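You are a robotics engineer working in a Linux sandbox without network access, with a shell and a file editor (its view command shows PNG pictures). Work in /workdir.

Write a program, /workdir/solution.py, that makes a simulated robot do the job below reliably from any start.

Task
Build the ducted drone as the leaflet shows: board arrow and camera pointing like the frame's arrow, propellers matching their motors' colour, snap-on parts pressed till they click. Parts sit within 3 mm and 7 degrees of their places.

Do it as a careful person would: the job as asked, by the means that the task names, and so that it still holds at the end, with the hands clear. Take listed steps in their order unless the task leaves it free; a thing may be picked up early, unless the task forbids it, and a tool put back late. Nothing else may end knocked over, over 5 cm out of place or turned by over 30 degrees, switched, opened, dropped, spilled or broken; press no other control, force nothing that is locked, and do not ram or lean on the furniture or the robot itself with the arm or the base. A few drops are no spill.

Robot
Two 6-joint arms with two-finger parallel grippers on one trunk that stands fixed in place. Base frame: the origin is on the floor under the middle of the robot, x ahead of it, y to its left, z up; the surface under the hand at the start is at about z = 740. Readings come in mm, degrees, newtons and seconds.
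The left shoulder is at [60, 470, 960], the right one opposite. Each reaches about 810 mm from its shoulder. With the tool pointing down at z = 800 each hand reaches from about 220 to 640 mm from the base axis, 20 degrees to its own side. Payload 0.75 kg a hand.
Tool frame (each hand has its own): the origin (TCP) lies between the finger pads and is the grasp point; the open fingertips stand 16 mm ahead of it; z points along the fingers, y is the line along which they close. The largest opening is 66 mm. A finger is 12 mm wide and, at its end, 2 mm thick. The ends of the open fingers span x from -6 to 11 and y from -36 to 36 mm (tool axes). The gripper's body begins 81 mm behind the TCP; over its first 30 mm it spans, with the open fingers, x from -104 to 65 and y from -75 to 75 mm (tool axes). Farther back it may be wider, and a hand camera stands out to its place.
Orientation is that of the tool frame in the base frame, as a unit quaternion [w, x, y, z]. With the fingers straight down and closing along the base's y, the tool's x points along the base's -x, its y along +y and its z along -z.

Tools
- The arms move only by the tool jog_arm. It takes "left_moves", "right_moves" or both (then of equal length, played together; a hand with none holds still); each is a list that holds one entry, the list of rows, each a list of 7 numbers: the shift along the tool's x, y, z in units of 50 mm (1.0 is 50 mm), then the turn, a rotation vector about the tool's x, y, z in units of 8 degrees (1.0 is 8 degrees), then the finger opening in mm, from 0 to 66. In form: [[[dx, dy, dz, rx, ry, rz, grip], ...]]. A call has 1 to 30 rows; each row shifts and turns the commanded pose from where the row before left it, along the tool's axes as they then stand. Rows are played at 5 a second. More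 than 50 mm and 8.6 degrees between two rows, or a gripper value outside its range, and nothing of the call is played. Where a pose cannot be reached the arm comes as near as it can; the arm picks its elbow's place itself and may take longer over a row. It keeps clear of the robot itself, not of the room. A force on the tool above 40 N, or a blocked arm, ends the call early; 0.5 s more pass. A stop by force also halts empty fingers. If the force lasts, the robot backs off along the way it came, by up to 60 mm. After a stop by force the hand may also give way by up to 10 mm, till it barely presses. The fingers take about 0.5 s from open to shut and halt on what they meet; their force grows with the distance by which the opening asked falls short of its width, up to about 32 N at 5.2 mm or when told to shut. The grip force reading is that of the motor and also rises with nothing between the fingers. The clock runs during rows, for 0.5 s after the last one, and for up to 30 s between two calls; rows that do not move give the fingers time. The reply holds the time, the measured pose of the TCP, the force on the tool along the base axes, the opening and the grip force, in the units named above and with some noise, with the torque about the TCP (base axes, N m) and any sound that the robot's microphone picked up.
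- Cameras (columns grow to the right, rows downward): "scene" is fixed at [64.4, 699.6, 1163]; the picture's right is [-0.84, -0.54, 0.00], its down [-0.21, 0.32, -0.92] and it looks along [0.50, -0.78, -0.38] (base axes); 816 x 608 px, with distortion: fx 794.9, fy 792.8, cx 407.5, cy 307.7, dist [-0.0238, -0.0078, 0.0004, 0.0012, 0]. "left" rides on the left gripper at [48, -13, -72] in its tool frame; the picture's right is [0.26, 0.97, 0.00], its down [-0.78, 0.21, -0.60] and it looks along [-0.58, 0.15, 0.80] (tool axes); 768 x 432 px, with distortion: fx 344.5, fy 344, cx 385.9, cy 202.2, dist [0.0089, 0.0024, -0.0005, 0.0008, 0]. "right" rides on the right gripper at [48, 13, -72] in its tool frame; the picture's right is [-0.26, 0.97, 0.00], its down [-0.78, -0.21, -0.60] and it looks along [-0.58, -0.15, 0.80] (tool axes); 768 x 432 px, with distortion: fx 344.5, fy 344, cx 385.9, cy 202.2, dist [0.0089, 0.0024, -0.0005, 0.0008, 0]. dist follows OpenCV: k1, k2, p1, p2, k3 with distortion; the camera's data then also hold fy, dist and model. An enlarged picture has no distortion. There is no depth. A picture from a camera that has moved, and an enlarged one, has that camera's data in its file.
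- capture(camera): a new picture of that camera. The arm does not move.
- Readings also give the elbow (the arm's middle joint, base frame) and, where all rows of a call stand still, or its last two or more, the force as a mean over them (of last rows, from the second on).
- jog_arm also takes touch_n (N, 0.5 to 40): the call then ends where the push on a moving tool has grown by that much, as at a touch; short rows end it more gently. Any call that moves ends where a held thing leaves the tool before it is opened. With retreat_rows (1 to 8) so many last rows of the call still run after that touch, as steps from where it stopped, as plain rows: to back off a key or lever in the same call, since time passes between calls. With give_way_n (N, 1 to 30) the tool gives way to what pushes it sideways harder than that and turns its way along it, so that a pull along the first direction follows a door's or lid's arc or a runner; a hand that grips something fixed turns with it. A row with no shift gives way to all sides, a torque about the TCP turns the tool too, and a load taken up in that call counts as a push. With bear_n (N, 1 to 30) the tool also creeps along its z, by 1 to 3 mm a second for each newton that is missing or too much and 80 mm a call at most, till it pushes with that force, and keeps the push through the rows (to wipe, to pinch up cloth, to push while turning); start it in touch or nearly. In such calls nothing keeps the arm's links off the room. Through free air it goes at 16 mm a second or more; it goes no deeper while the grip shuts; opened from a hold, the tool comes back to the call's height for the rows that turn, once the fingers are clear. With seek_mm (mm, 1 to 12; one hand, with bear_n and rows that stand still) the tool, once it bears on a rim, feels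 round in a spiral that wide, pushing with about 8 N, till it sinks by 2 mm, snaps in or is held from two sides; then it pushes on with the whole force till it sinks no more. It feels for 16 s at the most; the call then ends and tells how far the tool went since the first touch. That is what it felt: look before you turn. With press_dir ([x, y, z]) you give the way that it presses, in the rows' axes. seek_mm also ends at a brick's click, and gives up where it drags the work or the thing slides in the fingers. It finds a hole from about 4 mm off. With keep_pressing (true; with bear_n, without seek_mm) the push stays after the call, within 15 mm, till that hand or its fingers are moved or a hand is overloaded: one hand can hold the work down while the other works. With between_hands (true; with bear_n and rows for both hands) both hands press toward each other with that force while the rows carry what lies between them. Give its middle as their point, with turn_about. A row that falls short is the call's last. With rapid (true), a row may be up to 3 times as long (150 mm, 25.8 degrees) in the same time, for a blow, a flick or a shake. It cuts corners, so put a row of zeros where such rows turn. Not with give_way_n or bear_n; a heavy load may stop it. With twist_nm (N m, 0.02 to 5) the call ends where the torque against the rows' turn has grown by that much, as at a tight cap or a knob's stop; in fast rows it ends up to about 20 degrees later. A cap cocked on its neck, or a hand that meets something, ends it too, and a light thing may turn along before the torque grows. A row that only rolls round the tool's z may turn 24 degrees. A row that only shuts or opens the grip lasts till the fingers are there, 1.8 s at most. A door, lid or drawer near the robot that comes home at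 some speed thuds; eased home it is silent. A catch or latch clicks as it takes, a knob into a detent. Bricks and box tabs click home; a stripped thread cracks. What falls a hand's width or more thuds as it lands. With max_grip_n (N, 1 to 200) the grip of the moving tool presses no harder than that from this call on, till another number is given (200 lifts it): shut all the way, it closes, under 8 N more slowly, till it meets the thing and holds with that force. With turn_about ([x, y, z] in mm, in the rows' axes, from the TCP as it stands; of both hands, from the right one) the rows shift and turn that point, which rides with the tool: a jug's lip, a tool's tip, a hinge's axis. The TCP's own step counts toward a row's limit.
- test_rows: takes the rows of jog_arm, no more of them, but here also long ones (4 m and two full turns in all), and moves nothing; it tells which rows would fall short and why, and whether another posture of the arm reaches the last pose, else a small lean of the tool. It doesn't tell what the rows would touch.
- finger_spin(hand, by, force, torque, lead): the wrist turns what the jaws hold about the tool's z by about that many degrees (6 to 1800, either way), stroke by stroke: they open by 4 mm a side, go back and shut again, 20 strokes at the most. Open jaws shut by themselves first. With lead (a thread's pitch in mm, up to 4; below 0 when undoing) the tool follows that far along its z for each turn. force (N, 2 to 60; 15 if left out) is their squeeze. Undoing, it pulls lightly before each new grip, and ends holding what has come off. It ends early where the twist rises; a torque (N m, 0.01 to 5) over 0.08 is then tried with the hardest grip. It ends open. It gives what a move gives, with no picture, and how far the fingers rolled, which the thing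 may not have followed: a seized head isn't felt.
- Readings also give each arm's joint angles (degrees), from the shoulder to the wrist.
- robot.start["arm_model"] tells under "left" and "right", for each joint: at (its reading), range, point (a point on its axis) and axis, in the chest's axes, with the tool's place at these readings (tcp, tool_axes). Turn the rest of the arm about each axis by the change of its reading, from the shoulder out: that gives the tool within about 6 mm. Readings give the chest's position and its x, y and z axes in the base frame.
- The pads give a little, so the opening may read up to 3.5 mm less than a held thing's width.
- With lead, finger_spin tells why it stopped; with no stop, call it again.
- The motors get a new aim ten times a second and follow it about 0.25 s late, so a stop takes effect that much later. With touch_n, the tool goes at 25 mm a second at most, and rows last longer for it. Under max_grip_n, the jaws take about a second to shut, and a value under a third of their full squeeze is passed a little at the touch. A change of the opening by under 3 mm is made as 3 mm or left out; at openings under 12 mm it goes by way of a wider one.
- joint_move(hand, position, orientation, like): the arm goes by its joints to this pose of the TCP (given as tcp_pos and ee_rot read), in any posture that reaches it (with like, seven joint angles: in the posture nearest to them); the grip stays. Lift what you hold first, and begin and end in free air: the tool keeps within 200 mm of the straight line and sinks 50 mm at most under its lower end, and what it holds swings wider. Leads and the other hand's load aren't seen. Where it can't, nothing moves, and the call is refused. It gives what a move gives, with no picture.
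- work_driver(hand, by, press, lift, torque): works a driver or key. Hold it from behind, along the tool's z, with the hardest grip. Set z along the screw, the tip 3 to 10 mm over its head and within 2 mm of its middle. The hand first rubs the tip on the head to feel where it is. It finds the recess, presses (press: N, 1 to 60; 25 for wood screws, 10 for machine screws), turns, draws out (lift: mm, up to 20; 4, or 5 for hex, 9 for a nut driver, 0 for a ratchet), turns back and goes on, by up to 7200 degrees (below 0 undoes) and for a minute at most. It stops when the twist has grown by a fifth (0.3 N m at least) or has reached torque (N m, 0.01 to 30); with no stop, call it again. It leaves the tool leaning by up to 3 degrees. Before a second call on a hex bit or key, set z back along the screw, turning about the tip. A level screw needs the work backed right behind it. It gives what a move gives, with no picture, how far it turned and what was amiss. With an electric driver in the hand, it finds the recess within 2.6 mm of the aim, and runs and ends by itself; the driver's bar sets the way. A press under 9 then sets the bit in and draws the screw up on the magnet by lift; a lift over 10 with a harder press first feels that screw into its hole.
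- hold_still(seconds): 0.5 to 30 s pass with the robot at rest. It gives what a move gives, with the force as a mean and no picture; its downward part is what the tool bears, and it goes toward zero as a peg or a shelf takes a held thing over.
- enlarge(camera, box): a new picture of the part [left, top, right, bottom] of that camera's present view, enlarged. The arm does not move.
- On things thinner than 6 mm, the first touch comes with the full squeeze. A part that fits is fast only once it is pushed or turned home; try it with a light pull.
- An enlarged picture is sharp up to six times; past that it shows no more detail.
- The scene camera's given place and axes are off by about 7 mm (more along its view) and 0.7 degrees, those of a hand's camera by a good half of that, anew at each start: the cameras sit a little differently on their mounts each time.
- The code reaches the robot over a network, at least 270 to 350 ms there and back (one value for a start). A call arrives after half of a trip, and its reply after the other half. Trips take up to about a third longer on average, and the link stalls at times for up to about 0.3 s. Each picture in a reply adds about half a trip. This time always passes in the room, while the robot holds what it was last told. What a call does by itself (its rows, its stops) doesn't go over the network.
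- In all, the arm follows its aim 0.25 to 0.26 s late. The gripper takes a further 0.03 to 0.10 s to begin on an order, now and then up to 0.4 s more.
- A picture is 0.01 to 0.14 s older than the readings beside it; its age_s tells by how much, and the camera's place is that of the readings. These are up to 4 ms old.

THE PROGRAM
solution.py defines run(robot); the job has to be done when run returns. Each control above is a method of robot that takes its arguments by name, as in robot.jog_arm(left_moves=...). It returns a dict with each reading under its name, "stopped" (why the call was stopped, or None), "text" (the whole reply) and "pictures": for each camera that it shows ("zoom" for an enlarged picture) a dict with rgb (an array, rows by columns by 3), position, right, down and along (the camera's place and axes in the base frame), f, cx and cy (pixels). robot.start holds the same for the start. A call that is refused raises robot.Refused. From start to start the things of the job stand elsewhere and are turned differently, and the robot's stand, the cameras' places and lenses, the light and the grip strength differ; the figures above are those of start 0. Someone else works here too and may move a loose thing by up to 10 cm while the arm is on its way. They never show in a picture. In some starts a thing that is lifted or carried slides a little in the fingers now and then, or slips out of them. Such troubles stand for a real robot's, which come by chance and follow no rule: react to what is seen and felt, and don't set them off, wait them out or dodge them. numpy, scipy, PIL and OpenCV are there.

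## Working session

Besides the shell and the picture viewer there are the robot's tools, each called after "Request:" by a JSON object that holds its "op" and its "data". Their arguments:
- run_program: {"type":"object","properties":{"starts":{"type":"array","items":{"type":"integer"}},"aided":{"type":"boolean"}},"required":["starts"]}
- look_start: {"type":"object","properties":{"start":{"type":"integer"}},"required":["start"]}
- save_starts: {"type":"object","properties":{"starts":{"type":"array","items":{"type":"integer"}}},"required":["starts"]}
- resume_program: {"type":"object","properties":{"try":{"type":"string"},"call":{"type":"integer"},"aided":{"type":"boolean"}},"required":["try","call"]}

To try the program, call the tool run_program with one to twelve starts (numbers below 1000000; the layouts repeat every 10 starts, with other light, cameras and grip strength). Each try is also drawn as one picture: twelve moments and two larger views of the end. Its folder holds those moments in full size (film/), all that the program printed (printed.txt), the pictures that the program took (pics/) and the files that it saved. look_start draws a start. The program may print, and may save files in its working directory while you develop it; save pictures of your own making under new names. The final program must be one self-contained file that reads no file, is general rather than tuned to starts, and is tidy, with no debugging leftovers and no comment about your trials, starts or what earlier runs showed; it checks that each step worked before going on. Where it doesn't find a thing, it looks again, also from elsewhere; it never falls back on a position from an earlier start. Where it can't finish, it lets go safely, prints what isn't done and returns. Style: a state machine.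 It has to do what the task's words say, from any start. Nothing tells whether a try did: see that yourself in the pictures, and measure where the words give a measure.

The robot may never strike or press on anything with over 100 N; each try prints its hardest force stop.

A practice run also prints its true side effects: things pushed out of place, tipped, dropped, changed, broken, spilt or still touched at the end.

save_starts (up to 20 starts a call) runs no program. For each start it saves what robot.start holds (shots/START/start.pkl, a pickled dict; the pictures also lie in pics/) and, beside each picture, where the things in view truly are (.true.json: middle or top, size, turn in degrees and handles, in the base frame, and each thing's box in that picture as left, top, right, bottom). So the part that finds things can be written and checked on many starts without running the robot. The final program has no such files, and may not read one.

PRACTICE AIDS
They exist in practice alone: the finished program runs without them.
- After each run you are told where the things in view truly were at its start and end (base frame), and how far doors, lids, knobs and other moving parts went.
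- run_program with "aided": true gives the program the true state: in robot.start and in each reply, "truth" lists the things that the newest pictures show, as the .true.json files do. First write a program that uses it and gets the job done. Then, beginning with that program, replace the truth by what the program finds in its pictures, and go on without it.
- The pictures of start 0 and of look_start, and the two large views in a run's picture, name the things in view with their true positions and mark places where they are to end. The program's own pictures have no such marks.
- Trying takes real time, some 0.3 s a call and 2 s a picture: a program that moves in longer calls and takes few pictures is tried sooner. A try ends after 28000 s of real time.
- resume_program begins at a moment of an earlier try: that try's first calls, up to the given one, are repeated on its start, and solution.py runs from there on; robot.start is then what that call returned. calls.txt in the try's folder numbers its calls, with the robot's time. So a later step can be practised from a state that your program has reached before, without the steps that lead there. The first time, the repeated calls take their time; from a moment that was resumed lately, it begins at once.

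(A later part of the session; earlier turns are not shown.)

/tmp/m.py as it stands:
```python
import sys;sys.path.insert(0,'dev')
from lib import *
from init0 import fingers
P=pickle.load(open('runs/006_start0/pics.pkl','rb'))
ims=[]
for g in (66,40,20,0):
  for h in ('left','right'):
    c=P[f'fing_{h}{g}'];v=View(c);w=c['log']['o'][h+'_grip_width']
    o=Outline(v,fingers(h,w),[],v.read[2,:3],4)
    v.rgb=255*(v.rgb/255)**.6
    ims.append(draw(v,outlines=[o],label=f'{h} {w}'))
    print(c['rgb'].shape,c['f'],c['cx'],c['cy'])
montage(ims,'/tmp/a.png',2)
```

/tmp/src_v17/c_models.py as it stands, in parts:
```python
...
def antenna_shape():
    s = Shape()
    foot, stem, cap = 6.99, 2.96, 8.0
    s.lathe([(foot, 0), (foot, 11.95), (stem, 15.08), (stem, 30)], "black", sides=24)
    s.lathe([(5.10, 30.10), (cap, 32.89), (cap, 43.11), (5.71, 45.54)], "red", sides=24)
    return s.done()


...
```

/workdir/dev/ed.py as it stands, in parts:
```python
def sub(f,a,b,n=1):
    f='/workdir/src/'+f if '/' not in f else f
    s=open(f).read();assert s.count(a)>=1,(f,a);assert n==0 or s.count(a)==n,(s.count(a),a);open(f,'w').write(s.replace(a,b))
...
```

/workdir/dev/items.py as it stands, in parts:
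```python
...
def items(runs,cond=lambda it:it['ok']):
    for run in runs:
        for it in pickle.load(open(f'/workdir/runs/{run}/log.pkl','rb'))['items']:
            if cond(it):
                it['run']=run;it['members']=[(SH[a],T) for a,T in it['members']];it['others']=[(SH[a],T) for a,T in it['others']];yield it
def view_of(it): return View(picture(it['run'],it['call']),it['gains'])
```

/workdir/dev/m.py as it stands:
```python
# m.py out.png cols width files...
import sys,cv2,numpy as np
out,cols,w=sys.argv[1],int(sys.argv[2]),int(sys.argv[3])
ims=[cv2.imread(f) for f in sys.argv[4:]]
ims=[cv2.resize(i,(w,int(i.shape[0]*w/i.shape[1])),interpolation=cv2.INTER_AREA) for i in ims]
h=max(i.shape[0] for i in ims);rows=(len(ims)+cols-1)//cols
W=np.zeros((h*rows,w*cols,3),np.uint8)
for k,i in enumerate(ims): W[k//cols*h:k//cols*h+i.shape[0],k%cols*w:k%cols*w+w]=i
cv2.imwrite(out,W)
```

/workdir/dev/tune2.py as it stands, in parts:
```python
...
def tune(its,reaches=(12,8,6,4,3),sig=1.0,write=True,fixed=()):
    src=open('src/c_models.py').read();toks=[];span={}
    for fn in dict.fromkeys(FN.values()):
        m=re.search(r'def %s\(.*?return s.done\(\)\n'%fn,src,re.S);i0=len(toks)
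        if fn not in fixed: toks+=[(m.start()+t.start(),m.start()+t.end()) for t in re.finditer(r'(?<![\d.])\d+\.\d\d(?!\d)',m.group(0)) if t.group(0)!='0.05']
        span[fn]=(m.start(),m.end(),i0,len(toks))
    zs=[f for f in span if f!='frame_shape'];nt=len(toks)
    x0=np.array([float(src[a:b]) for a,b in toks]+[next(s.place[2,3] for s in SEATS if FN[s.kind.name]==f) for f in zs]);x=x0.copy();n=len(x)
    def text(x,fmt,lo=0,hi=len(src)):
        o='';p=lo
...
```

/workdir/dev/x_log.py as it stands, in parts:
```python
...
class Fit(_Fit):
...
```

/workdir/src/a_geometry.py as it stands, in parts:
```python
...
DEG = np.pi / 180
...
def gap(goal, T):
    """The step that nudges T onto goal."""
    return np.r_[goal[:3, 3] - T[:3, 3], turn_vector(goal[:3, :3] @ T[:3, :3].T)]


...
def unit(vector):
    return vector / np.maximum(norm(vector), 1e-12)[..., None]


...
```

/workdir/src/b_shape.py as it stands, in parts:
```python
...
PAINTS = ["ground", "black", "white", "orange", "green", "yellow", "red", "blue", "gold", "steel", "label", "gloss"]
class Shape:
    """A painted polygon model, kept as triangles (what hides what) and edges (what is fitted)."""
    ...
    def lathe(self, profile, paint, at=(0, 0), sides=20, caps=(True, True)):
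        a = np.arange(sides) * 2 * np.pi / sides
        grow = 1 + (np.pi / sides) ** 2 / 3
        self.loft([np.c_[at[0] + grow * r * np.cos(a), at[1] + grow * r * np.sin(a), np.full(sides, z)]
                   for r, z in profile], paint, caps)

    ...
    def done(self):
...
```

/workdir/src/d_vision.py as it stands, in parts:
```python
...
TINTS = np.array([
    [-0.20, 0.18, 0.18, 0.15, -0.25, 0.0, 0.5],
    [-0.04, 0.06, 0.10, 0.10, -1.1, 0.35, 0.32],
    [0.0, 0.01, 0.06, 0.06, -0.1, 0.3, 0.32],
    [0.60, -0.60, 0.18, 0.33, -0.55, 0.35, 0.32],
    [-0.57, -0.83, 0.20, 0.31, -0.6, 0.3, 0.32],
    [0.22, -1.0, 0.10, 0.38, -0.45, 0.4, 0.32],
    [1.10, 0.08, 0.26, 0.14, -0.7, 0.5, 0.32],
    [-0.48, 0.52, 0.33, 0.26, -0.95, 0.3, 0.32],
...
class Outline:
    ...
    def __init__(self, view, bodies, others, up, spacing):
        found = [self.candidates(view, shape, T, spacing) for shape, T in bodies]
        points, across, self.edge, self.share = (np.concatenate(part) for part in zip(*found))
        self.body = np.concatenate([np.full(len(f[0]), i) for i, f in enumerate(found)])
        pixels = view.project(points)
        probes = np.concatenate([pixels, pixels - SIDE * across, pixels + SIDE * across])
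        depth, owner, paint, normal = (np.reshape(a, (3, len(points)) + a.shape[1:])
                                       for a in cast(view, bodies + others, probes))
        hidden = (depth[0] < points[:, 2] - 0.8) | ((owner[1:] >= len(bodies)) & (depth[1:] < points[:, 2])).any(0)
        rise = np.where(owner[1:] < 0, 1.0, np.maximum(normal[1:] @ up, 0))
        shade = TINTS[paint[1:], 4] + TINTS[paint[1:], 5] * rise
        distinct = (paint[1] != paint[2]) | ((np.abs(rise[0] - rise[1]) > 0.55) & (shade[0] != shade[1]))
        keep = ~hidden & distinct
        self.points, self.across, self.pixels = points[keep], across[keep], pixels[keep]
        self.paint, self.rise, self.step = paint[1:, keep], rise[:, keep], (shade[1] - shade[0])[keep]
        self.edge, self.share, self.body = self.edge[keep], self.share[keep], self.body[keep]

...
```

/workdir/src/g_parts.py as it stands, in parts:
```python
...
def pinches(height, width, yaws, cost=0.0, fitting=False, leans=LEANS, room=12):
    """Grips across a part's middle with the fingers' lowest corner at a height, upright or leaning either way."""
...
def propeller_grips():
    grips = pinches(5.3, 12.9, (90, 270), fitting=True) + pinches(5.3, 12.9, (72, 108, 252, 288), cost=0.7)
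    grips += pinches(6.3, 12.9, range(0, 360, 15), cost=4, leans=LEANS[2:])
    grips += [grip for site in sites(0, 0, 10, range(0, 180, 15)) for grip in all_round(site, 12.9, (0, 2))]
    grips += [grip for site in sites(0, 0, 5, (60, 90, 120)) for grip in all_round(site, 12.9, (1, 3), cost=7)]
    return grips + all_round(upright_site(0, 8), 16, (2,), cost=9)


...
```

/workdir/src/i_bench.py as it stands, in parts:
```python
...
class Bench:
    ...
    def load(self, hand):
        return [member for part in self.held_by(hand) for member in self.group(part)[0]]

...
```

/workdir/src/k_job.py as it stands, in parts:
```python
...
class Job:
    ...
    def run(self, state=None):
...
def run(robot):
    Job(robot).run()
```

```bash
cd /workdir; cat dev/ed.py dev/items.py; grep -h "antenna" runs/018_start*/log.txt | grep "\[" | cut -c1-150 | head -70
```

```text
def sub(f,a,b,n=1):
    f='/workdir/src/'+f if '/' not in f else f
    s=open(f).read();assert s.count(a)>=1,(f,a);assert n==0 or s.count(a)==n,(s.count(a),a);open(f,'w').write(s.replace(a,b))
def between(f,a,b,new):
    f='/workdir/src/'+f if '/' not in f else f
    s=open(f).read();i=s.index(a);j=s.index(b,i+1) if b else len(s);open(f,'w').write(s[:i]+new+s[j:])
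import sys;sys.path.insert(0,'dev')
from lib import *
SH={k.name:k.shape for k in KINDS}
for s in(-1,1): SH['finger',s]=FINGERS[s];SH['knuckle',s]=KNUCKLES[s]
def picture(run,call):
    calls=[int(l.split()[0]) for l in open(f'/workdir/runs/{run}/calls.txt') if 'enlarge' in l]
    fs=sorted(glob.glob(f'/workdir/runs/{run}/pics/*_zoom.png'),key=lambda f:int(os.path.basename(f).split('_')[0]))
    p=fs[calls.index(call)-len(calls)][:-4]
    d=json.load(open(p+'.json'));d['rgb']=np.array(Image.open(p+'.png').convert('RGB'));return d
def items(runs,cond=lambda it:it['ok']):
    for run in runs:
        for it in pickle.load(open(f'/workdir/runs/{run}/log.pkl','rb'))['items']:
            if cond(it):
                it['run']=run;it['members']=[(SH[a],T) for a,T in it['members']];it['others']=[(SH[a],T) for a,T in it['others']];yield it
def view_of(it): return View(picture(it['run'],it['call']),it['gains'])
  [2 c10 r antenna table FAIL 0.06] n=345 span=10 step [-0.83 -0.92 -1.04] [ 0.06  0.01 -1.85] sd [0.92 0.13 1.31] m=0
  [3 c11 r antenna table FAIL 0.07] n=346 span=10 step [-0.56 -0.3   0.51] [-0.05  0.07  0.25] sd [1.02 0.27 1.46] m=0
  [9 c19 r antenna table FAIL 0.08] n=381 span=10 step [-10.75   8.68  -0.31] [ 0.02 -0.02  0.11] sd [0.69 0.57 0.97] m=0
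  [31 c48 l antenna table ok 0.83] n=252 span=10 step [ 9.43 -0.69 -4.68] [-0.   -0.18  2.2 ] sd [0.87 0.1  0.55] m=4
APPROACH c1259 t=1860.2 cpu=63 left antenna at [708.53 200.43] roll 6 lean 33 cost 0.0 q [-22.  67.  36.  -5.  45.   9.] -> (array([320.,   0.]), 0)
  [173 c1263 l antenna table ok 0.84/0.85/0.85] n=287 span=21.13252750634392 step [ 0.83 -0.55 -2.21] [-0.15 -0.16 -0.09] sd [0.23 0.11 0.25] m=4
APPROACH c1263 t=1864.6 cpu=64 left antenna at [707.81 200.7 ] roll -4 lean 33 cost 0.0 q [-23.  66.  37.   4.  44.  -7.] -> (array([320.,   0.]), 0)
  [174 c1266 l antenna table ok 0.83/0.84/0.83] n=303 span=17.256738765297115 step [ 1.84 -0.18 -1.61] [-0.01 -0.11 -1.43] sd [0.23 0.06 0.24] m=2
APPROACH c1266 t=1864.6 cpu=64 left antenna at [708.43 200.67] roll -3 lean 33 cost 0.0 q [-23.  66.  37.   3.  44.  -5.] -> (array([320.,   0.]), 0)
  [175 c1269 l antenna table ok 0.84/0.84/0.85] n=306 span=17.150269537953235 step [ 1.07 -0.47 -1.34] [-0.02 -0.1   0.1 ] sd [0.22 0.07 0.22] m=2
  [176 c1275 l antenna table ok 0.81] n=470 span=0.0 step [ 0.6  -0.42 -0.89] [-0.09 -0.13  0.67] sd [0.12 0.06 0.14] m=2
  !c1292 drop antenna [708. 201. 745.]
  HUNT [177 c1299 suspect antenna 0.48/1 0.40/9 0.34/30 0.27/14 0.25/21] at [321.  -6. 761.] lean 1 | truth [326.0, -10.0, 762.0] tilt 0 cpu 1
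  [178 c1301 r antenna table ok 0.55] n=347 span=0.0 step [-0.    0.   -1.12] [ 0.49  0.3  -0.3 ] sd [0.09 0.14 0.34] m=6
  HUNT [179 c1301 confirm antenna 0.48/1 0.22/5 0.16/23] at [320.  -7. 762.] lean 1 | truth [326.0, -10.0, 762.0] tilt 0 cpu 0
APPROACH c1301 t=1938.1 cpu=65 right antenna at [320.6   -6.93] roll -3 lean 0 cost 0.0 q [61. 48. 67.  0. 65. -4.] -> seat
  [180 c1304 r antenna table ok 0.46/0.46/0.48] n=271 span=16.925287915855023 step [ 0.35 -0.19 -0.68] [ 0.04 -0.12 -2.55] sd [0.07 0.06 0.28] m=1
  [181 c1311 r antenna table ok 0.44] n=466 span=0.0 step [-0.06  0.46 -0.29] [ 0.05 -0.09 -0.33] sd [0.05 0.05 0.15] m=4
  [182 c1332 r antenna hand ok 0.49] n=404 span=0.0 step [ 0.35 -0.03  0.77] [-0.34 -0.03 -1.6 ] sd [0.06 0.04 0.16] m=1 held [-0.27 -0.22 -0.71  0.28
  [184 c1342 r antenna hand ok 0.47] n=403 span=0.0 step [-0.02 -0.02  0.08] [-0.01 -0.01 -0.58] sd [0.06 0.04 0.16] m=0 held [-0.26 -0.22 -0.76  0.29
  [187 c1365 r antenna on ok 0.68] n=407 span=0.0 step [-2.27 -1.7   0.28] [-0.67  0.74  0.07] sd [0.06 0.05 0.16] m=4
   seated antenna True [ -0.65   0.11  -1.53   0.42   0.14 118.29]
  [199 c1378 r antenna on ok 0.82] n=243 span=0.0 step [ 1.64  1.1  -2.45] [ 0.37 -0.51  0.08] sd [0.3  0.18 0.38] m=2
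  [2 c10 r antenna table FAIL 0.13] n=328 span=10 step [14.01  0.63  0.09] [-0.04 -0.07  3.55] sd [0.87 0.13 1.27] m=0
  [4 c12 r antenna table FAIL 0.10] n=344 span=10 step [-2.53 -1.08 -0.07] [-0.04 -0.01  0.49] sd [0.8  0.29 1.17] m=0
  [10 c20 r antenna table FAIL 0.09] n=429 span=10 step [ 3.19 -6.42 -0.05] [ 0.02 -0.01 -0.22] sd [0.63 0.6  0.94] m=0
  [22 c34 r antenna table ok 0.84] n=273 span=10 step [ 6.52  7.67 -5.25] [ 0.07 -0.28  1.69] sd [0.48 0.71 0.51] m=6
  [31 c45 l antenna table ok 0.86/0.86] n=72 span=29.120318817763362 step [-9.69 -0.5  -2.1 ] [-0.05 -0.08 -1.47] sd [1.18 0.18 1.47] m=1
APPROACH c1361 t=2188.4 cpu=142 left antenna at [553.85 148.42] roll 6 lean 0 cost 0.0 q [-33.  64.  35.   0.  81.   6.] -> (array([320.,   0.]), 0)
  [201 c1365 l antenna table ok 0.77/0.78/0.78] n=273 span=18.751595823842745 step [ 0.56 -0.21 -1.24] [-0.06 -0.14 -0.44] sd [0.12 0.06 0.32] m=1
  [202 c1372 l antenna table ok 0.72] n=478 span=0.0 step [ 0.2  -0.54 -0.93] [-0.13 -0.08 -1.48] sd [0.06 0.05 0.17] m=4
  !c1398 drop antenna [557. 149. 751.]
  HUNT [203 c1405 suspect antenna 0.59/0 0.44/12 0.43/4 0.39/27 0.37/10] at [390.  37. 759.] lean 0 | truth [386.0, 33.0, 762.0] tilt 0 cpu 1
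  [204 c1407 r antenna table ok 0.61] n=315 span=0.0 step [ 0.01 -0.06 -2.89] [0.23 0.06 1.  ] sd [0.05 0.17 0.38] m=5
  HUNT [205 c1407 confirm antenna 0.53/0 0.20/26] at [389.  37. 760.] lean 0 | truth [386.0, 33.0, 762.0] tilt 0 cpu 0
APPROACH c1407 t=2267.6 cpu=143 left antenna at [388.91  35.81] roll -7 lean 0 cost 0.0 q [-53.  51.  61.   0.  68.  -7.] -> (array([320.,   0.]), 0)
  [206 c1411 l antenna table ok 0.59/0.60/0.59] n=233 span=22.407498835098274 step [-0.31 -1.15 -0.9 ] [-0.09 -0.13  3.71] sd [0.09 0.07 0.32] m=1
  [207 c1418 l antenna table ok 0.60] n=486 span=0.0 step [-0.38 -0.04 -0.54] [-0.26 -0.01  0.86] sd [0.04 0.05 0.15] m=4
  [208 c1440 l antenna hand ok 0.48] n=444 span=0.0 step [ 0.26  0.6  -0.37] [ 0.85 -0.25  1.03] sd [0.05 0.05 0.15] m=3 held [ 0.42  0.45  0.12 -0.68
  [209 c1456 l antenna table ok 0.59/0.60/0.58] n=159 span=45 step [-0.13 -0.49 -1.06] [-0.06 -0.03 -3.44] sd [0.14 0.13 0.51] m=0
APPROACH c1456 t=2273.2 cpu=144 right antenna at [319.  -0.] roll -2 lean 0 cost 0.0 q [61. 49. 65. -0. 66. -2.] -> seat
  [210 c1460 r antenna table ok 0.51/0.50/0.49] n=238 span=22.169594442196107 step [ 0.62  2.22 -2.58] [-0.02 -0.1  -3.52] sd [0.09 0.08 0.35] m=4
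  [211 c1468 r antenna table ok 0.48] n=474 span=0.0 step [ 0.73  0.27 -2.1 ] [-0.08 -0.15 -1.76] sd [0.05 0.04 0.15] m=7
  [212 c1488 r antenna hand ok 0.48] n=429 span=0.0 step [ 0.45  0.01 -0.24] [ 0.58 -1.24 -1.73] sd [0.05 0.04 0.14] m=1 held [-0.27 -0.24  0.05  0.36
  [214 c1497 r antenna hand ok 0.47] n=438 span=0.0 step [ 0.04  0.03 -0.18] [ 0.02  0.03 -0.12] sd [0.05 0.04 0.13] m=0 held [-0.3  -0.24  0.14  0.32
  [217 c1520 r antenna on ok 0.67] n=392 span=0.0 step [-2.27 -0.6   0.09] [-0.36  0.4  -0.59] sd [0.05 0.05 0.15] m=3
   seated antenna True [ -0.28   0.11  -1.02   0.29   0.04 132.32]
  [229 c1533 r antenna on ok 0.78] n=248 span=0.0 step [ 1.38  0.91 -2.23] [ 0.33 -0.48 -0.29] sd [0.29 0.18 0.41] m=2
  [2 c10 r antenna table FAIL 0.06] n=322 span=10 step [-2.04 -0.97 -0.43] [0.04 0.06 2.79] sd [1.14 0.11 1.49] m=0
  [7 c17 r antenna table FAIL 0.15] n=232 span=10 step [ 6.41  0.07 -0.53] [-0.03  0.02  1.58] sd [0.76 0.49 1.01] m=0
  [37 c52 l antenna table ok 0.82] n=410 span=10 step [ 6.69  3.99 -3.44] [ 0.21 -0.39 -2.27] sd [0.51 0.24 0.38] m=7
  [86 c314 r antenna table ok 0.83/0.83/0.83] n=196 span=28.69503684971137 step [11.28  0.64 -3.96] [-0.03 -0.   -2.08] sd [1.05 1.4  0.64] m=2
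APPROACH c1305 t=1916.6 cpu=114 left antenna at [666.31 251.04] roll 5 lean 22 cost 0.0 q [-19.  58.  51.  -2.  49.   6.] -> (array([320.,   0.]), 0)
  [209 c1309 l antenna table ok 0.82/0.82/0.82] n=266 span=24.222263961012512 step [-0.54  2.46 -1.06] [-0.12 -0.12 -0.27] sd [0.19 0.08 0.29] m=1
  [210 c1315 l antenna table ok 0.78] n=480 span=0.0 step [-0.07 -0.71 -0.22] [-0.3  -0.04 -0.28] sd [0.08 0.08 0.16] m=4
  [211 c1334 l antenna hand ok 0.61] n=419 span=0.0 step [ 0.63 -0.75  2.1 ] [-0.62 -0.33  1.25] sd [0.07 0.09 0.12] m=4 held [-1.68  0.23 -1.36 -0.51
  [212 c1347 l antenna table ok 0.72/0.70/0.71] n=185 span=45 step [ 0.6  -1.03 -3.1 ] [ 0.02 -0.19 -0.1 ] sd [0.17 0.24 0.4 ] m=4
APPROACH c1347 t=1921.0 cpu=115 right antenna at [318.72   0.7 ] roll 7 lean 0 cost 0.0 q [61. 49. 65. -0. 66.  7.] -> seat
  [213 c1351 r antenna table ok 0.49/0.50/0.50] n=249 span=21.504938826210683 step [-1.2  -5.03 -1.4 ] [ 0.02 -0.14 -1.57] sd [0.08 0.06 0.33] m=2
  [214 c1353 r antenna table ok 0.53] n=490 span=0.0 step [ 0.82 -0.07 -0.86] [-0.14 -0.27  0.1 ] sd [0.06 0.04 0.17] m=5
  [215 c1380 r antenna hand FAIL 0.27] n=405 span=0.0 step [0.65 1.15 0.63] [ 0.56 -0.03 -1.13] sd [0.11 0.06 0.36] m=3 held [0. 0. 0. 0. 0. 0.]
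  [216 c1381 r antenna hand ok 0.55/0.30/0.14] n=327 span=8 step [0.39 1.06 1.04] [-0.87  2.64  0.09] sd [0.07 0.05 0.2 ] m=1 held [-1.03  0.52 -0.89 
  [218 c1386 r antenna hand ok 0.55] n=401 span=0.0 step [-0.06 -0.06  0.25] [-0.05 -0.07 -0.1 ] sd [0.06 0.04 0.16] m=0 held [-0.98  0.52 -1.05 -0.95
  [221 c1415 r antenna on ok 0.71] n=410 span=0.0 step [-1.46 -1.91  0.59] [-0.8   0.37 -0.52] sd [0.07 0.05 0.17] m=3
   seated antenna True [ -0.66   0.09  -1.26   0.44   0.1  120.37]
  [233 c1428 r antenna on ok 0.82] n=244 span=0.0 step [ 1.29  0.77 -1.94] [ 0.34 -0.5  -0.76] sd [0.31 0.19 0.44] m=1
  [1 c9 r antenna table FAIL 0.11] n=341 span=10 step [ 5.86 -0.47  1.77] [ 0.21 -1.54  1.43] sd [0.94 0.29 1.41] m=1
  [29 c46 l antenna table ok 0.79] n=260 span=10 step [ 9.64  0.42 -5.07] [-0.02 -0.27 -0.08] sd [0.81 0.14 0.56] m=6
APPROACH c1346 t=2026.0 cpu=150 left antenna at [676.99 189.85] roll 5 lean 28 cost 0.0 q [-24.  62.  43.  -3.  47.   7.] -> (array([320.,   0.]), 0)
  [211 c1350 l antenna table ok 0.83/0.83/0.83] n=275 span=20.925028810777402 step [ 3.52 -1.89 -3.13] [-0.07 -0.12  0.77] sd [0.22 0.11 0.29] m=6
```

```bash
cd /workdir; python3 dev/m.py /tmp/a.png 2 700 runs/018_start10/v176.jpg runs/018_start10/v181.jpg runs/018_start10/v182.jpg runs/018_start14/v212.jpg runs/018_start15/v215.jpg runs/018_start10/v187.jpg
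```

```text
(no output)
```

View /tmp/a.png

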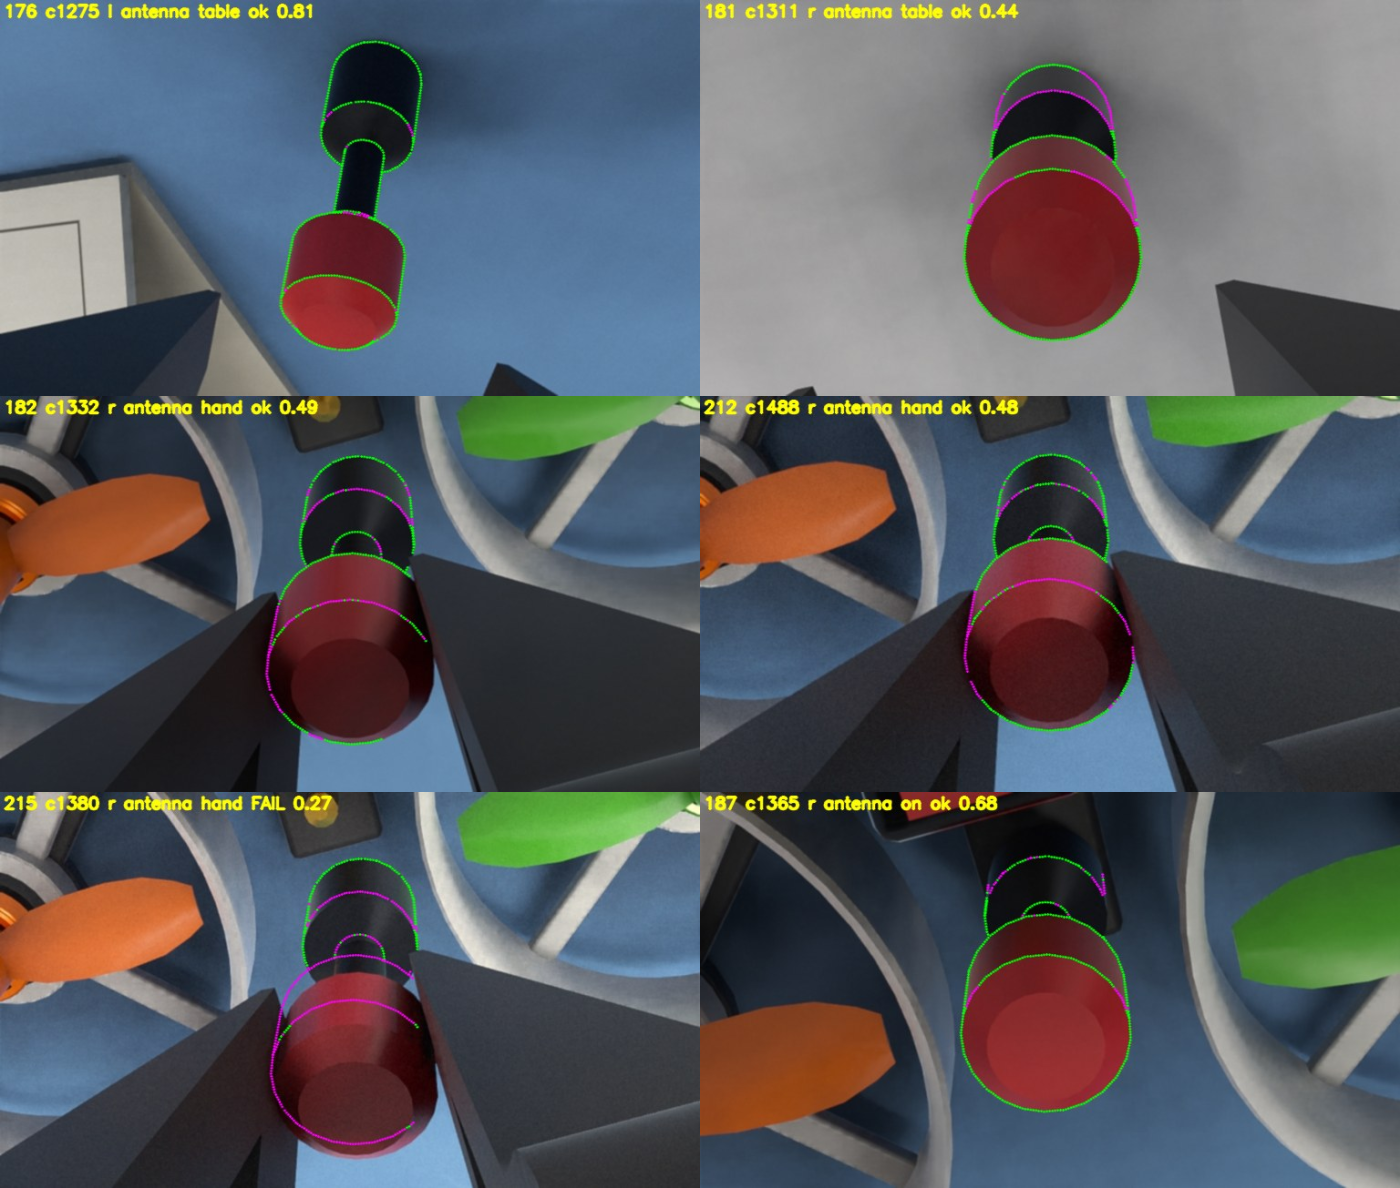

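```bash
cd /workdir; cat dev/lib.py | head -30; cat > /tmp/t1.py <<'E'
import sys;sys.path.insert(0,'dev')
from items import *
import lib
runs=['018_start10','018_start14','018_start15','018_start16','017_start12','017_start13']
its=list(items(runs,lambda it:it['kind'] in('antenna','battery')))
def ant(p):
    s = Shape()
    foot, stem, cap = 6.99, 2.96, 8.0
    s.lathe([(foot, 0), (foot, 11.95), (stem, 15.08), (stem, 30)], p, sides=24)
    s.lathe([(5.10, 30.10), (cap, 32.89), (cap, 43.11), (5.71, 45.54)], "red", sides=24)
    return s.done()
for it in its: it['v']=view_of(it)
def ev(shape,red):
    lib.TINTS[6]=red;out=[]
    for it in its:
        m=[(shape,np.eye(4))] if it['kind']=='antenna' else it['members']
        f=Fit(it['v'],m,it['guess'],it['cov'],it['others'],it['up'],(8,7,4),it['pose'])
        out.append((f.quality,*(gap(f.pose,it['pose'])/[1,1,1,DEG,DEG,DEG])))
    return np.array(out)
R0=lib.TINTS[6].copy()
res=[ev(ant('black'),R0),ev(ant('gloss'),R0),ev(ant('gloss'),[1.1,.08,.26,.14,-.5,0,.45]),ev(ant('gloss'),[1.0,.08,.32,.14,-.5,0,.5])]
np.set_printoptions(precision=2,suppress=True,linewidth=200)
for kind in('antenna','battery'):
  for where in('table','hand','on'):
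    for ok in (True,False):
        k=[i for i,it in enumerate(its) if it['kind']==kind and it['where']==where and it['ok']==ok]
        if k: print(kind,where,ok,len(k),*[f"{r[k,0].min():.2f}-{r[k,0].mean():.2f}-{r[k,0].max():.2f} d{np.abs(r[k,1:4]).mean():.2f}" for r in res],sep=' | ')
E
python3 /tmp/t1.py
```

```text
import glob,pickle,sys,os,json
def load(upto='z'):
    return ''.join(open(f).read() for f in sorted(glob.glob('/workdir/src/*.py')) if os.path.basename(f)[0]<=upto)
exec(compile(load(os.environ.get('UPTO','z')),'src','exec'))
np.set_printoptions(precision=2,suppress=True,linewidth=200)
from PIL import Image
def draw(view,fits=(),outlines=(),label='',scale=1):
    im=np.clip(view.rgb,0,255).astype(np.uint8)
    if scale!=1: im=cv2.resize(im,None,fx=scale,fy=scale,interpolation=cv2.INTER_CUBIC)
    def dots(px,hits):
        for p,h in zip(px,hits):
            q=(p+.5)*scale-.5
            cv2.circle(im,(int(round(q[0]*8)),int(round(q[1]*8))),6,(0,255,0) if h>.35 else (255,0,255),-1,cv2.LINE_AA,3)
    for f in fits:
        if hasattr(f,'outline'): dots(f.outline.pixels,f.hits)
    for o in outlines: dots(o.pixels,np.ones(len(o.pixels)))
    cv2.putText(im,label,(4,16),0,.55,(255,255,0),1,cv2.LINE_AA)
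    return im
def montage(ims,path,cols=2,w=None):
    if w: ims=[cv2.resize(i,(w,int(i.shape[0]*w/i.shape[1])),interpolation=cv2.INTER_AREA) for i in ims]
    h=max(i.shape[0] for i in ims);w=max(i.shape[1] for i in ims);rows=(len(ims)+cols-1)//cols
    W=np.zeros((h*rows,w*cols,3),np.uint8)
    for i,im in enumerate(ims): W[i//cols*h:i//cols*h+im.shape[0],i%cols*w:i%cols*w+im.shape[1]]=im
    Image.fromarray(W).save(path)
def crop(im,px,m=25,scale=1):
    lo=np.maximum(px.min(0)*scale-m,0).astype(int);hi=(px.max(0)*scale+m).astype(int)
    return im[lo[1]:hi[1],lo[0]:hi[0]]
antenna | table | True | 44 | 0.44-0.68-0.87 d0.01 | 0.53-0.76-0.96 d0.02 | 0.61-0.80-0.96 d0.05 | 0.66-0.82-0.96 d0.04
antenna | table | False | 17 | 0.01-0.09-0.24 d0.30 | 0.01-0.09-0.28 d0.37 | 0.00-0.11-0.31 d0.40 | 0.00-0.12-0.30 d0.52
antenna | hand | True | 19 | 0.47-0.54-0.68 d0.00 | 0.53-0.59-0.75 d0.01 | 0.59-0.66-0.83 d0.01 | 0.65-0.70-0.85 d0.01
antenna | hand | False | 1 | 0.27-0.27-0.27 d0.03 | 0.29-0.29-0.29 d0.11 | 0.33-0.33-0.33 d0.40 | 0.35-0.35-0.35 d0.37
antenna | on | True | 10 | 0.67-0.73-0.82 d0.01 | 0.76-0.80-0.84 d0.03 | 0.79-0.84-0.87 d0.07 | 0.83-0.86-0.88 d0.06
battery | table | True | 27 | 0.51-0.82-0.94 d0.07 | 0.51-0.82-0.94 d0.07 | 0.51-0.82-0.94 d0.07 | 0.51-0.83-0.94 d0.08
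battery | hand | True | 12 | 0.52-0.61-0.71 d0.01 | 0.52-0.61-0.71 d0.01 | 0.53-0.61-0.72 d0.01 | 0.53-0.62-0.73 d0.01
battery | on | True | 10 | 0.45-0.56-0.77 d0.08 | 0.45-0.56-0.77 d0.08 | 0.45-0.56-0.77 d0.09 | 0.46-0.56-0.77 d0.08
```

```bash
cd /workdir; cat > dev/qs.py <<'E'
import sys,glob,pickle,numpy as np,collections
D=collections.defaultdict(list)
for r in sorted(sum((glob.glob(f'/workdir/runs/{a}*/log.pkl') for a in sys.argv[1:]),[])):
    for it in pickle.load(open(r,'rb'))['items']:
        if it['ok']: D[it['kind'],it['where']].append(it['q'])
for k in sorted(D): print(k,len(D[k]),np.percentile(D[k],[0,5,25,50,100]).round(2))
E
python3 dev/qs.py 017 018
```

```text
('antenna', 'hand') 22 [0.47 0.47 0.51 0.54 0.68]
('antenna', 'on') 11 [0.67 0.67 0.68 0.7  0.82]
('antenna', 'table') 55 [0.44 0.47 0.54 0.78 0.89]
('battery', 'hand') 14 [0.51 0.54 0.59 0.61 0.72]
('battery', 'on') 11 [0.44 0.46 0.49 0.52 0.76]
('battery', 'table') 35 [0.47 0.62 0.79 0.85 0.94]
('canopy', 'hand') 25 [0.49 0.5  0.53 0.56 0.6 ]
('canopy', 'on') 14 [0.53 0.58 0.61 0.63 0.7 ]
('canopy', 'table') 64 [0.51 0.59 0.63 0.66 0.79]
('duct', 'hand') 103 [0.44 0.5  0.55 0.6  0.76]
('duct', 'on') 49 [0.5  0.54 0.63 0.75 0.85]
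('duct', 'table') 254 [0.43 0.53 0.64 0.76 0.9 ]
('flight board', 'hand') 32 [0.62 0.63 0.67 0.68 0.73]
('flight board', 'on') 10 [0.7  0.71 0.71 0.73 0.8 ]
('flight board', 'table') 46 [0.53 0.63 0.67 0.71 0.85]
('frame', 'hand') 10 [0.66 0.66 0.68 0.7  0.75]
('frame', 'table') 374 [0.56 0.62 0.66 0.69 0.82]
('green propeller', 'hand') 40 [0.62 0.64 0.67 0.7  0.79]
('green propeller', 'on') 25 [0.45 0.66 0.7  0.71 0.77]
('green propeller', 'table') 105 [0.61 0.7  0.73 0.79 0.88]
('orange propeller', 'hand') 45 [0.61 0.61 0.67 0.71 0.84]
('orange propeller', 'on') 25 [0.58 0.6  0.64 0.73 0.81]
('orange propeller', 'table') 108 [0.58 0.62 0.67 0.74 0.93]
```

```bash
cd /workdir; cat > /tmp/t2.py <<'E'
import sys,glob,pickle,subprocess
its=[]
for r in sorted(glob.glob('/workdir/runs/01[78]*/log.pkl')):
    for it in pickle.load(open(r,'rb'))['items']:
        if it['ok']: its.append((it['q'],it['kind'],it['where'],r[:-7]+f"v{it['n']:03d}.jpg"))
fs=[]
for k,w,n in(('battery','on',2),('canopy','hand',1),('duct','hand',2),('duct','table',1),('battery','hand',1),('green propeller','on',1)):
    fs+=[i[3] for i in sorted(its) if i[1:3]==(k,w)][:n]
print(fs);subprocess.run(['python3','dev/m.py','/tmp/a.png','2','700']+fs)
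E
python3 /tmp/t2.py
```

```text
['/workdir/runs/018_start16/v210.jpg', '/workdir/runs/018_start15/v232.jpg', '/workdir/runs/018_start16/v092.jpg', '/workdir/runs/017_start13/v105.jpg', '/workdir/runs/018_start16/v125.jpg', '/workdir/runs/018_start15/v001.jpg', '/workdir/runs/018_start16/v207.jpg', '/workdir/runs/017_start17/v156.jpg']
```

View /tmp/a.png

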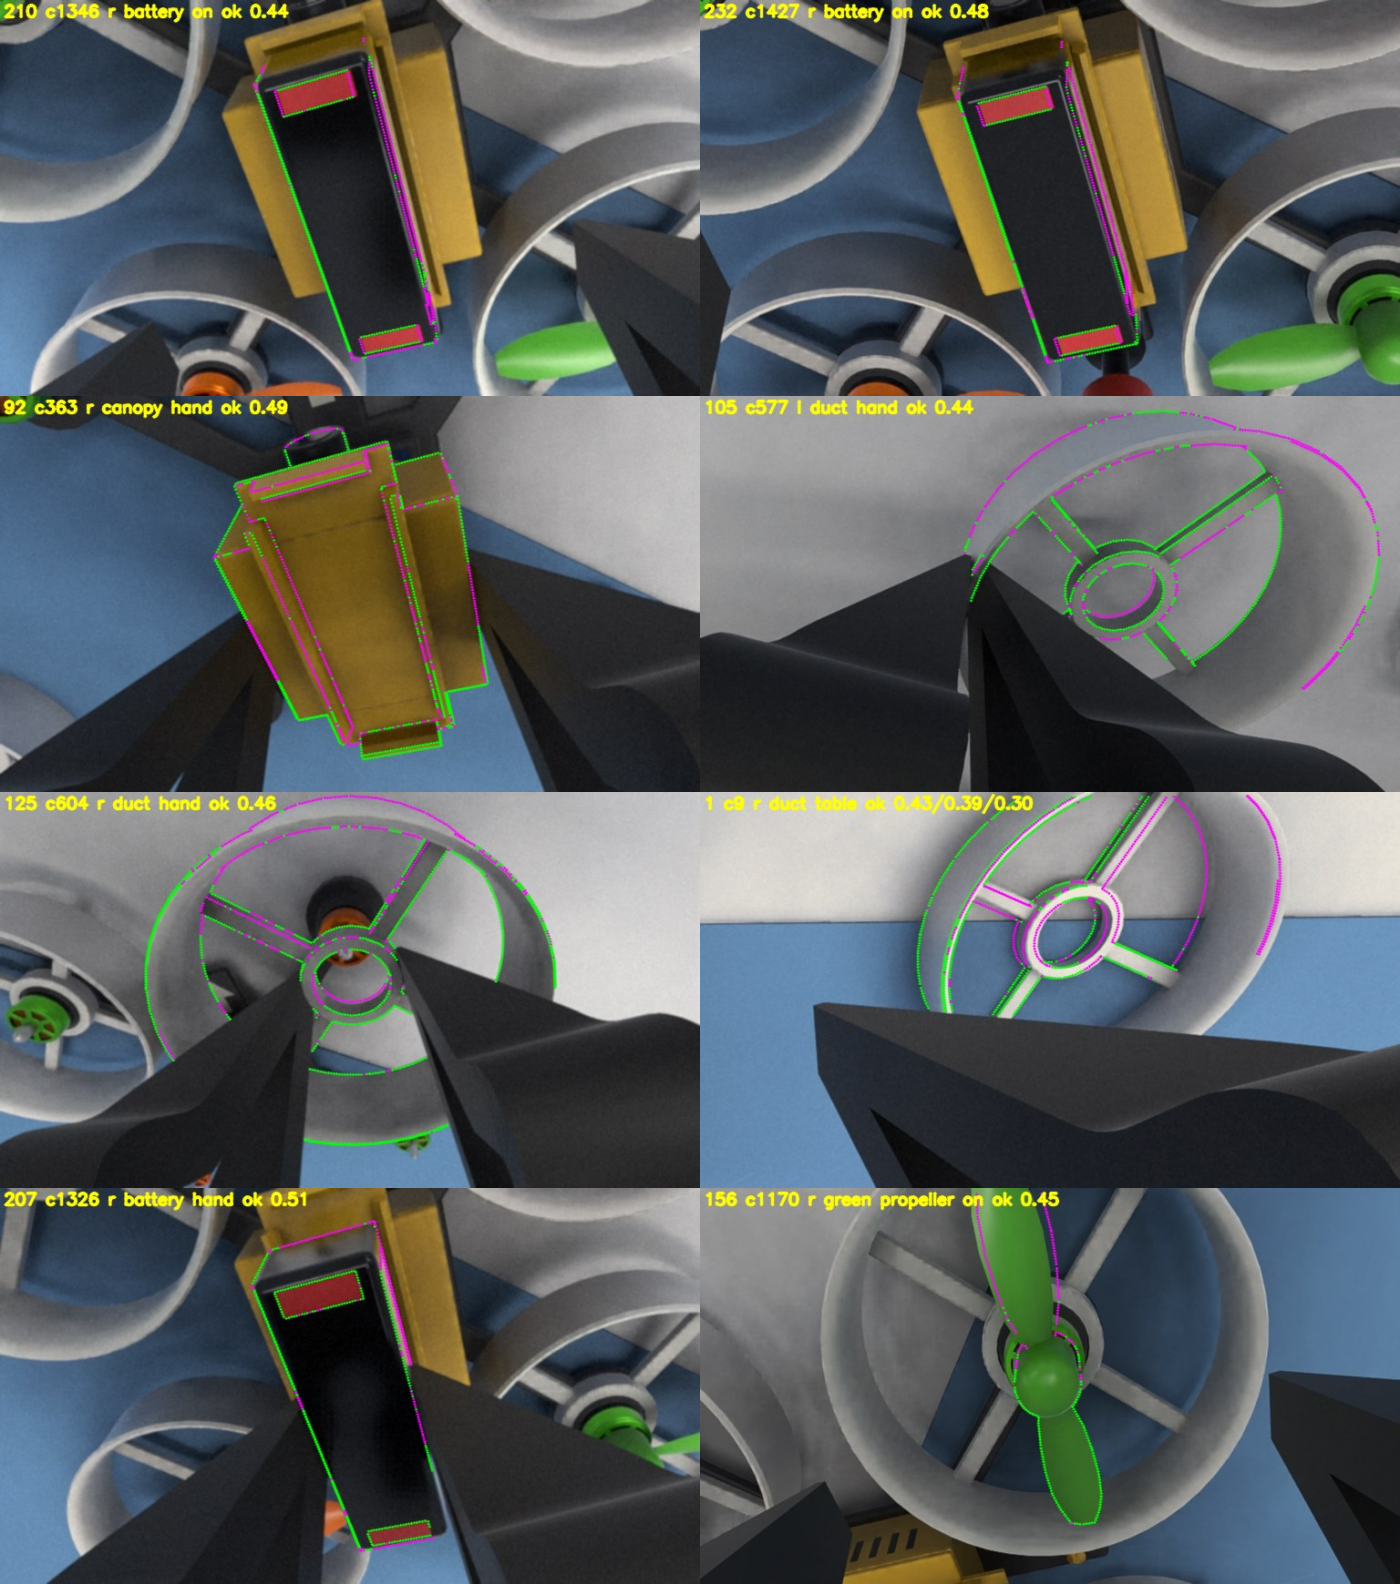

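```bash
cd /workdir; cat > /tmp/e1.py <<'E'
import sys;sys.path.insert(0,'dev')
from ed import *
sub('c_models.py','(stem, 30)], "black", sides=24)','(stem, 30)], "gloss", sides=24)')
sub('d_vision.py','[1.10, 0.08, 0.26, 0.14, -0.7, 0.5, 0.32]','[1.02, 0.08, 0.31, 0.14, -0.5, 0.0, 0.5]')
sub('d_vision.py','''        self.edge, self.share, self.body =''','''        self.facing = np.where(owner[1:] < 0, 1.0, -(normal[1:] * unit(points)).sum(-1))[:, keep]
        self.edge, self.share, self.body =''')
sub('g_parts.py','pinches(5.3, 12.9, (90, 270), fitting=True) + pinches(5.3,','pinches(5.7, 12.9, (90, 270), fitting=True) + pinches(5.7,')
E
python3 /tmp/e1.py; cat > /tmp/t3.py <<'E'
import sys;sys.path.insert(0,'dev')
from items import *
runs=[os.path.basename(r) for r in sorted(glob.glob('runs/01[78]*'))]
out=[]
for it in items(runs,lambda it:True):
    if it['kind'] in('frame',) and it['n']%5: continue
    try: v=view_of(it)
    except Exception as e: continue
    f=Fit(v,it['members'],it['guess'],it['cov'],it['others'],it['up'],(4,),it['pose'])
    if f.count>=40:
        o=f.outline;out.append(dict(run=it['run'],n=it['n'],kind=it['kind'],where=it['where'],ok=it['ok'],q=it['q'],hits=f.hits,paint=o.paint,rise=o.rise,facing=o.facing,step=o.step))
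pickle.dump(out,open('/tmp/hits.pkl','wb'));print(len(out))
E
time python3 /tmp/t3.py
```

```text
1573
real	0m46.652s
user	0m44.386s
sys	0m1.623s
```

```bash
cd /workdir; cat > /tmp/t4.py <<'E'
import sys;sys.path.insert(0,'dev')
from lib import *
import collections
D=pickle.load(open('/tmp/hits.pkl','rb'))
C=collections.defaultdict(list)
for d in D:
    if not d['ok']: continue
    p=d['paint'];g=d['facing'].min(0)
    for i in range(len(g)):
        a,b=sorted(p[:,i]);C[PAINTS[a],PAINTS[b]].append((d['hits'][i],g[i],d['rise'][:,i].min()))
for k in sorted(C,key=lambda k:-len(C[k])):
    a=np.array(C[k])
    if len(a)>800: print(k,len(a),f'{a[:,0].mean():.2f} |',*[f'{a[m,0].mean():.2f}({m.mean():.2f})' if m.any() else '-' for m in [(a[:,1]>=lo)&(a[:,1]<hi) for lo,hi in((-1,.15),(.15,.3),(.3,.5),(.5,2))]])
def rep(w):
    R=collections.defaultdict(list)
    for d in D:
        x=w(d);R[d['kind'][-9:],d['where'] if d['ok'] else 'FAIL'].append((d['hits']*x).sum()/x.sum())
    return {k:(f"{np.min(v):.2f}/{np.median(v):.2f}" if k[1]!='FAIL' else f"{np.percentile(v,90):.2f}/{np.max(v):.2f}") for k,v in R.items()}
G=PAINTS.index('gloss')
ws=[lambda d:np.ones(len(d['hits'])),
 lambda d:np.where(d['paint'][0]==d['paint'][1],.4,1),
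 lambda d:np.where(d['paint'][0]==d['paint'][1],.4,1)*np.clip(d['facing'].min(0)/.35,.3,1),
 lambda d:np.where(d['paint'][0]==d['paint'][1],.4,1)*np.where(((d['paint']>=G-1)&(d['facing']<.45)).any(0),.3,1)]
R=[rep(w) for w in ws]
for k in sorted(R[0]): print(k,*[r[k] for r in R],sep='  ')
E
python3 /tmp/t4.py
```

```text
('ground', 'white') 442172 0.71 | 0.70(0.04) 0.68(0.10) 0.62(0.12) 0.73(0.73)
('white', 'white') 97018 0.61 | 0.44(0.09) 0.60(0.41) 0.62(0.34) 0.68(0.17)
('yellow', 'yellow') 60756 0.50 | 0.45(0.10) 0.56(0.39) 0.44(0.30) 0.51(0.21)
('ground', 'yellow') 43597 0.82 | 0.69(0.04) 0.68(0.06) 0.79(0.05) 0.83(0.86)
('ground', 'orange') 40408 0.78 | 0.58(0.02) 0.67(0.08) 0.76(0.12) 0.80(0.78)
('ground', 'green') 39932 0.79 | 0.57(0.02) 0.66(0.07) 0.75(0.12) 0.81(0.79)
('ground', 'black') 30576 0.76 | 0.60(0.00) 0.62(0.08) 0.64(0.09) 0.79(0.83)
('ground', 'gloss') 24713 0.79 | 0.44(0.08) 0.70(0.10) 0.86(0.15) 0.83(0.67)
('black', 'white') 24380 0.84 | 0.79(0.05) 0.84(0.18) 0.82(0.14) 0.85(0.63)
('blue', 'gold') 21694 0.84 | 0.12(0.00) 0.56(0.00) 0.80(0.00) 0.84(1.00)
('blue', 'blue') 21627 0.45 | 0.35(0.20) 0.45(0.40) 0.49(0.38) 0.62(0.02)
('black', 'black') 20224 0.55 | 0.40(0.06) 0.47(0.30) 0.57(0.33) 0.63(0.31)
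('ground', 'blue') 16427 0.71 | 0.56(0.00) 0.58(0.11) 0.83(0.06) 0.72(0.82)
('black', 'blue') 12278 0.71 | 0.30(0.04) 0.68(0.42) 0.68(0.18) 0.79(0.36)
('yellow', 'gloss') 11191 0.65 | 0.57(0.19) 0.44(0.17) 0.60(0.14) 0.76(0.50)
('ground', 'red') 10654 0.81 | 0.63(0.15) 0.80(0.23) 0.86(0.30) 0.84(0.32)
('red', 'gloss') 10315 0.82 | 0.43(0.05) 0.88(0.11) 0.89(0.13) 0.82(0.71)
('white', 'blue') 9812 0.92 | 0.30(0.00) - 0.89(0.00) 0.92(1.00)
('black', 'yellow') 8216 0.57 | 0.62(0.12) 0.45(0.21) 0.36(0.25) 0.76(0.41)
('white', 'orange') 7525 0.75 | 0.69(0.02) 0.69(0.12) 0.70(0.22) 0.78(0.63)
('white', 'green') 7134 0.74 | 0.58(0.02) 0.67(0.13) 0.72(0.19) 0.76(0.66)
('black', 'green') 5873 0.67 | 0.53(0.05) 0.59(0.37) 0.72(0.21) 0.73(0.37)
('black', 'orange') 5632 0.62 | 0.58(0.04) 0.57(0.35) 0.65(0.20) 0.65(0.40)
('blue', 'steel') 4911 0.77 | 0.70(0.02) 0.55(0.02) 0.60(0.08) 0.79(0.89)
('orange', 'orange') 4809 0.35 | 0.29(0.12) 0.34(0.37) 0.40(0.28) 0.36(0.23)
('green', 'green') 4520 0.41 | 0.34(0.15) 0.39(0.32) 0.41(0.32) 0.51(0.20)
('label', 'gloss') 4404 0.72 | 0.42(0.47) - 0.95(0.03) 0.98(0.51)
('white', 'yellow') 3834 0.64 | 0.59(0.03) 0.61(0.13) 0.64(0.47) 0.67(0.38)
('black', 'gloss') 2917 0.67 | 0.64(0.24) 0.60(0.25) 0.72(0.31) 0.74(0.19)
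('ground', 'steel') 2630 0.56 | 0.44(0.01) 0.41(0.02) 0.54(0.10) 0.57(0.88)
('black', 'steel') 2551 0.68 | 0.48(0.01) 0.54(0.04) 0.69(0.11) 0.69(0.84)
('white', 'gloss') 1734 0.75 | 0.77(0.08) 0.74(0.36) 0.71(0.37) 0.84(0.19)
('yellow', 'label') 1492 0.24 | 0.24(1.00) - - -
('black', 'red') 1033 0.20 | 0.13(0.39) 0.33(0.42) 0.09(0.20) -
('green', 'steel') 974 0.36 | 0.77(0.01) 0.28(0.08) 0.28(0.30) 0.40(0.60)
('ground', 'label') 844 0.90 | 0.90(1.00) - - -
('orange', 'steel') 831 0.45 | 0.44(0.00) 0.30(0.08) 0.36(0.26) 0.50(0.65)
('antenna', 'FAIL')  0.19/0.33  0.19/0.33  0.18/0.35  0.16/0.26
('antenna', 'hand')  0.64/0.68  0.64/0.68  0.67/0.72  0.60/0.67
('antenna', 'on')  0.84/0.86  0.84/0.86  0.84/0.88  0.84/0.86
('antenna', 'table')  0.65/0.86  0.65/0.86  0.71/0.88  0.69/0.86
('battery', 'hand')  0.53/0.61  0.53/0.61  0.60/0.70  0.62/0.71
('battery', 'on')  0.46/0.51  0.46/0.51  0.52/0.63  0.52/0.65
('battery', 'table')  0.51/0.86  0.51/0.86  0.52/0.87  0.52/0.87
('canopy', 'FAIL')  0.26/0.27  0.24/0.25  0.22/0.23  0.24/0.25
('canopy', 'hand')  0.49/0.56  0.55/0.60  0.57/0.63  0.55/0.60
('canopy', 'on')  0.52/0.63  0.57/0.70  0.59/0.71  0.59/0.70
('canopy', 'table')  0.52/0.67  0.61/0.73  0.61/0.74  0.61/0.73
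('duct', 'FAIL')  0.18/0.73  0.18/0.74  0.19/0.74  0.18/0.74
('duct', 'hand')  0.44/0.60  0.41/0.62  0.41/0.62  0.41/0.62
('duct', 'on')  0.50/0.75  0.50/0.76  0.51/0.77  0.50/0.76
('duct', 'table')  0.43/0.76  0.41/0.78  0.41/0.78  0.41/0.78
('frame', 'hand')  0.75/0.75  0.82/0.82  0.83/0.83  0.82/0.82
('frame', 'table')  0.59/0.69  0.61/0.72  0.62/0.73  0.61/0.72
('ght board', 'FAIL')  0.19/0.29  0.20/0.34  0.20/0.34  0.20/0.34
('ght board', 'hand')  0.62/0.68  0.68/0.73  0.70/0.75  0.68/0.73
('ght board', 'on')  0.70/0.73  0.72/0.77  0.75/0.79  0.72/0.77
('ght board', 'table')  0.53/0.70  0.54/0.74  0.55/0.76  0.54/0.74
('propeller', 'FAIL')  0.21/0.83  0.21/0.83  0.23/0.84  0.21/0.83
('propeller', 'hand')  0.61/0.71  0.63/0.73  0.64/0.74  0.63/0.73
('propeller', 'on')  0.58/0.72  0.61/0.76  0.63/0.78  0.61/0.76
('propeller', 'table')  0.57/0.76  0.57/0.77  0.58/0.78  0.57/0.77
```

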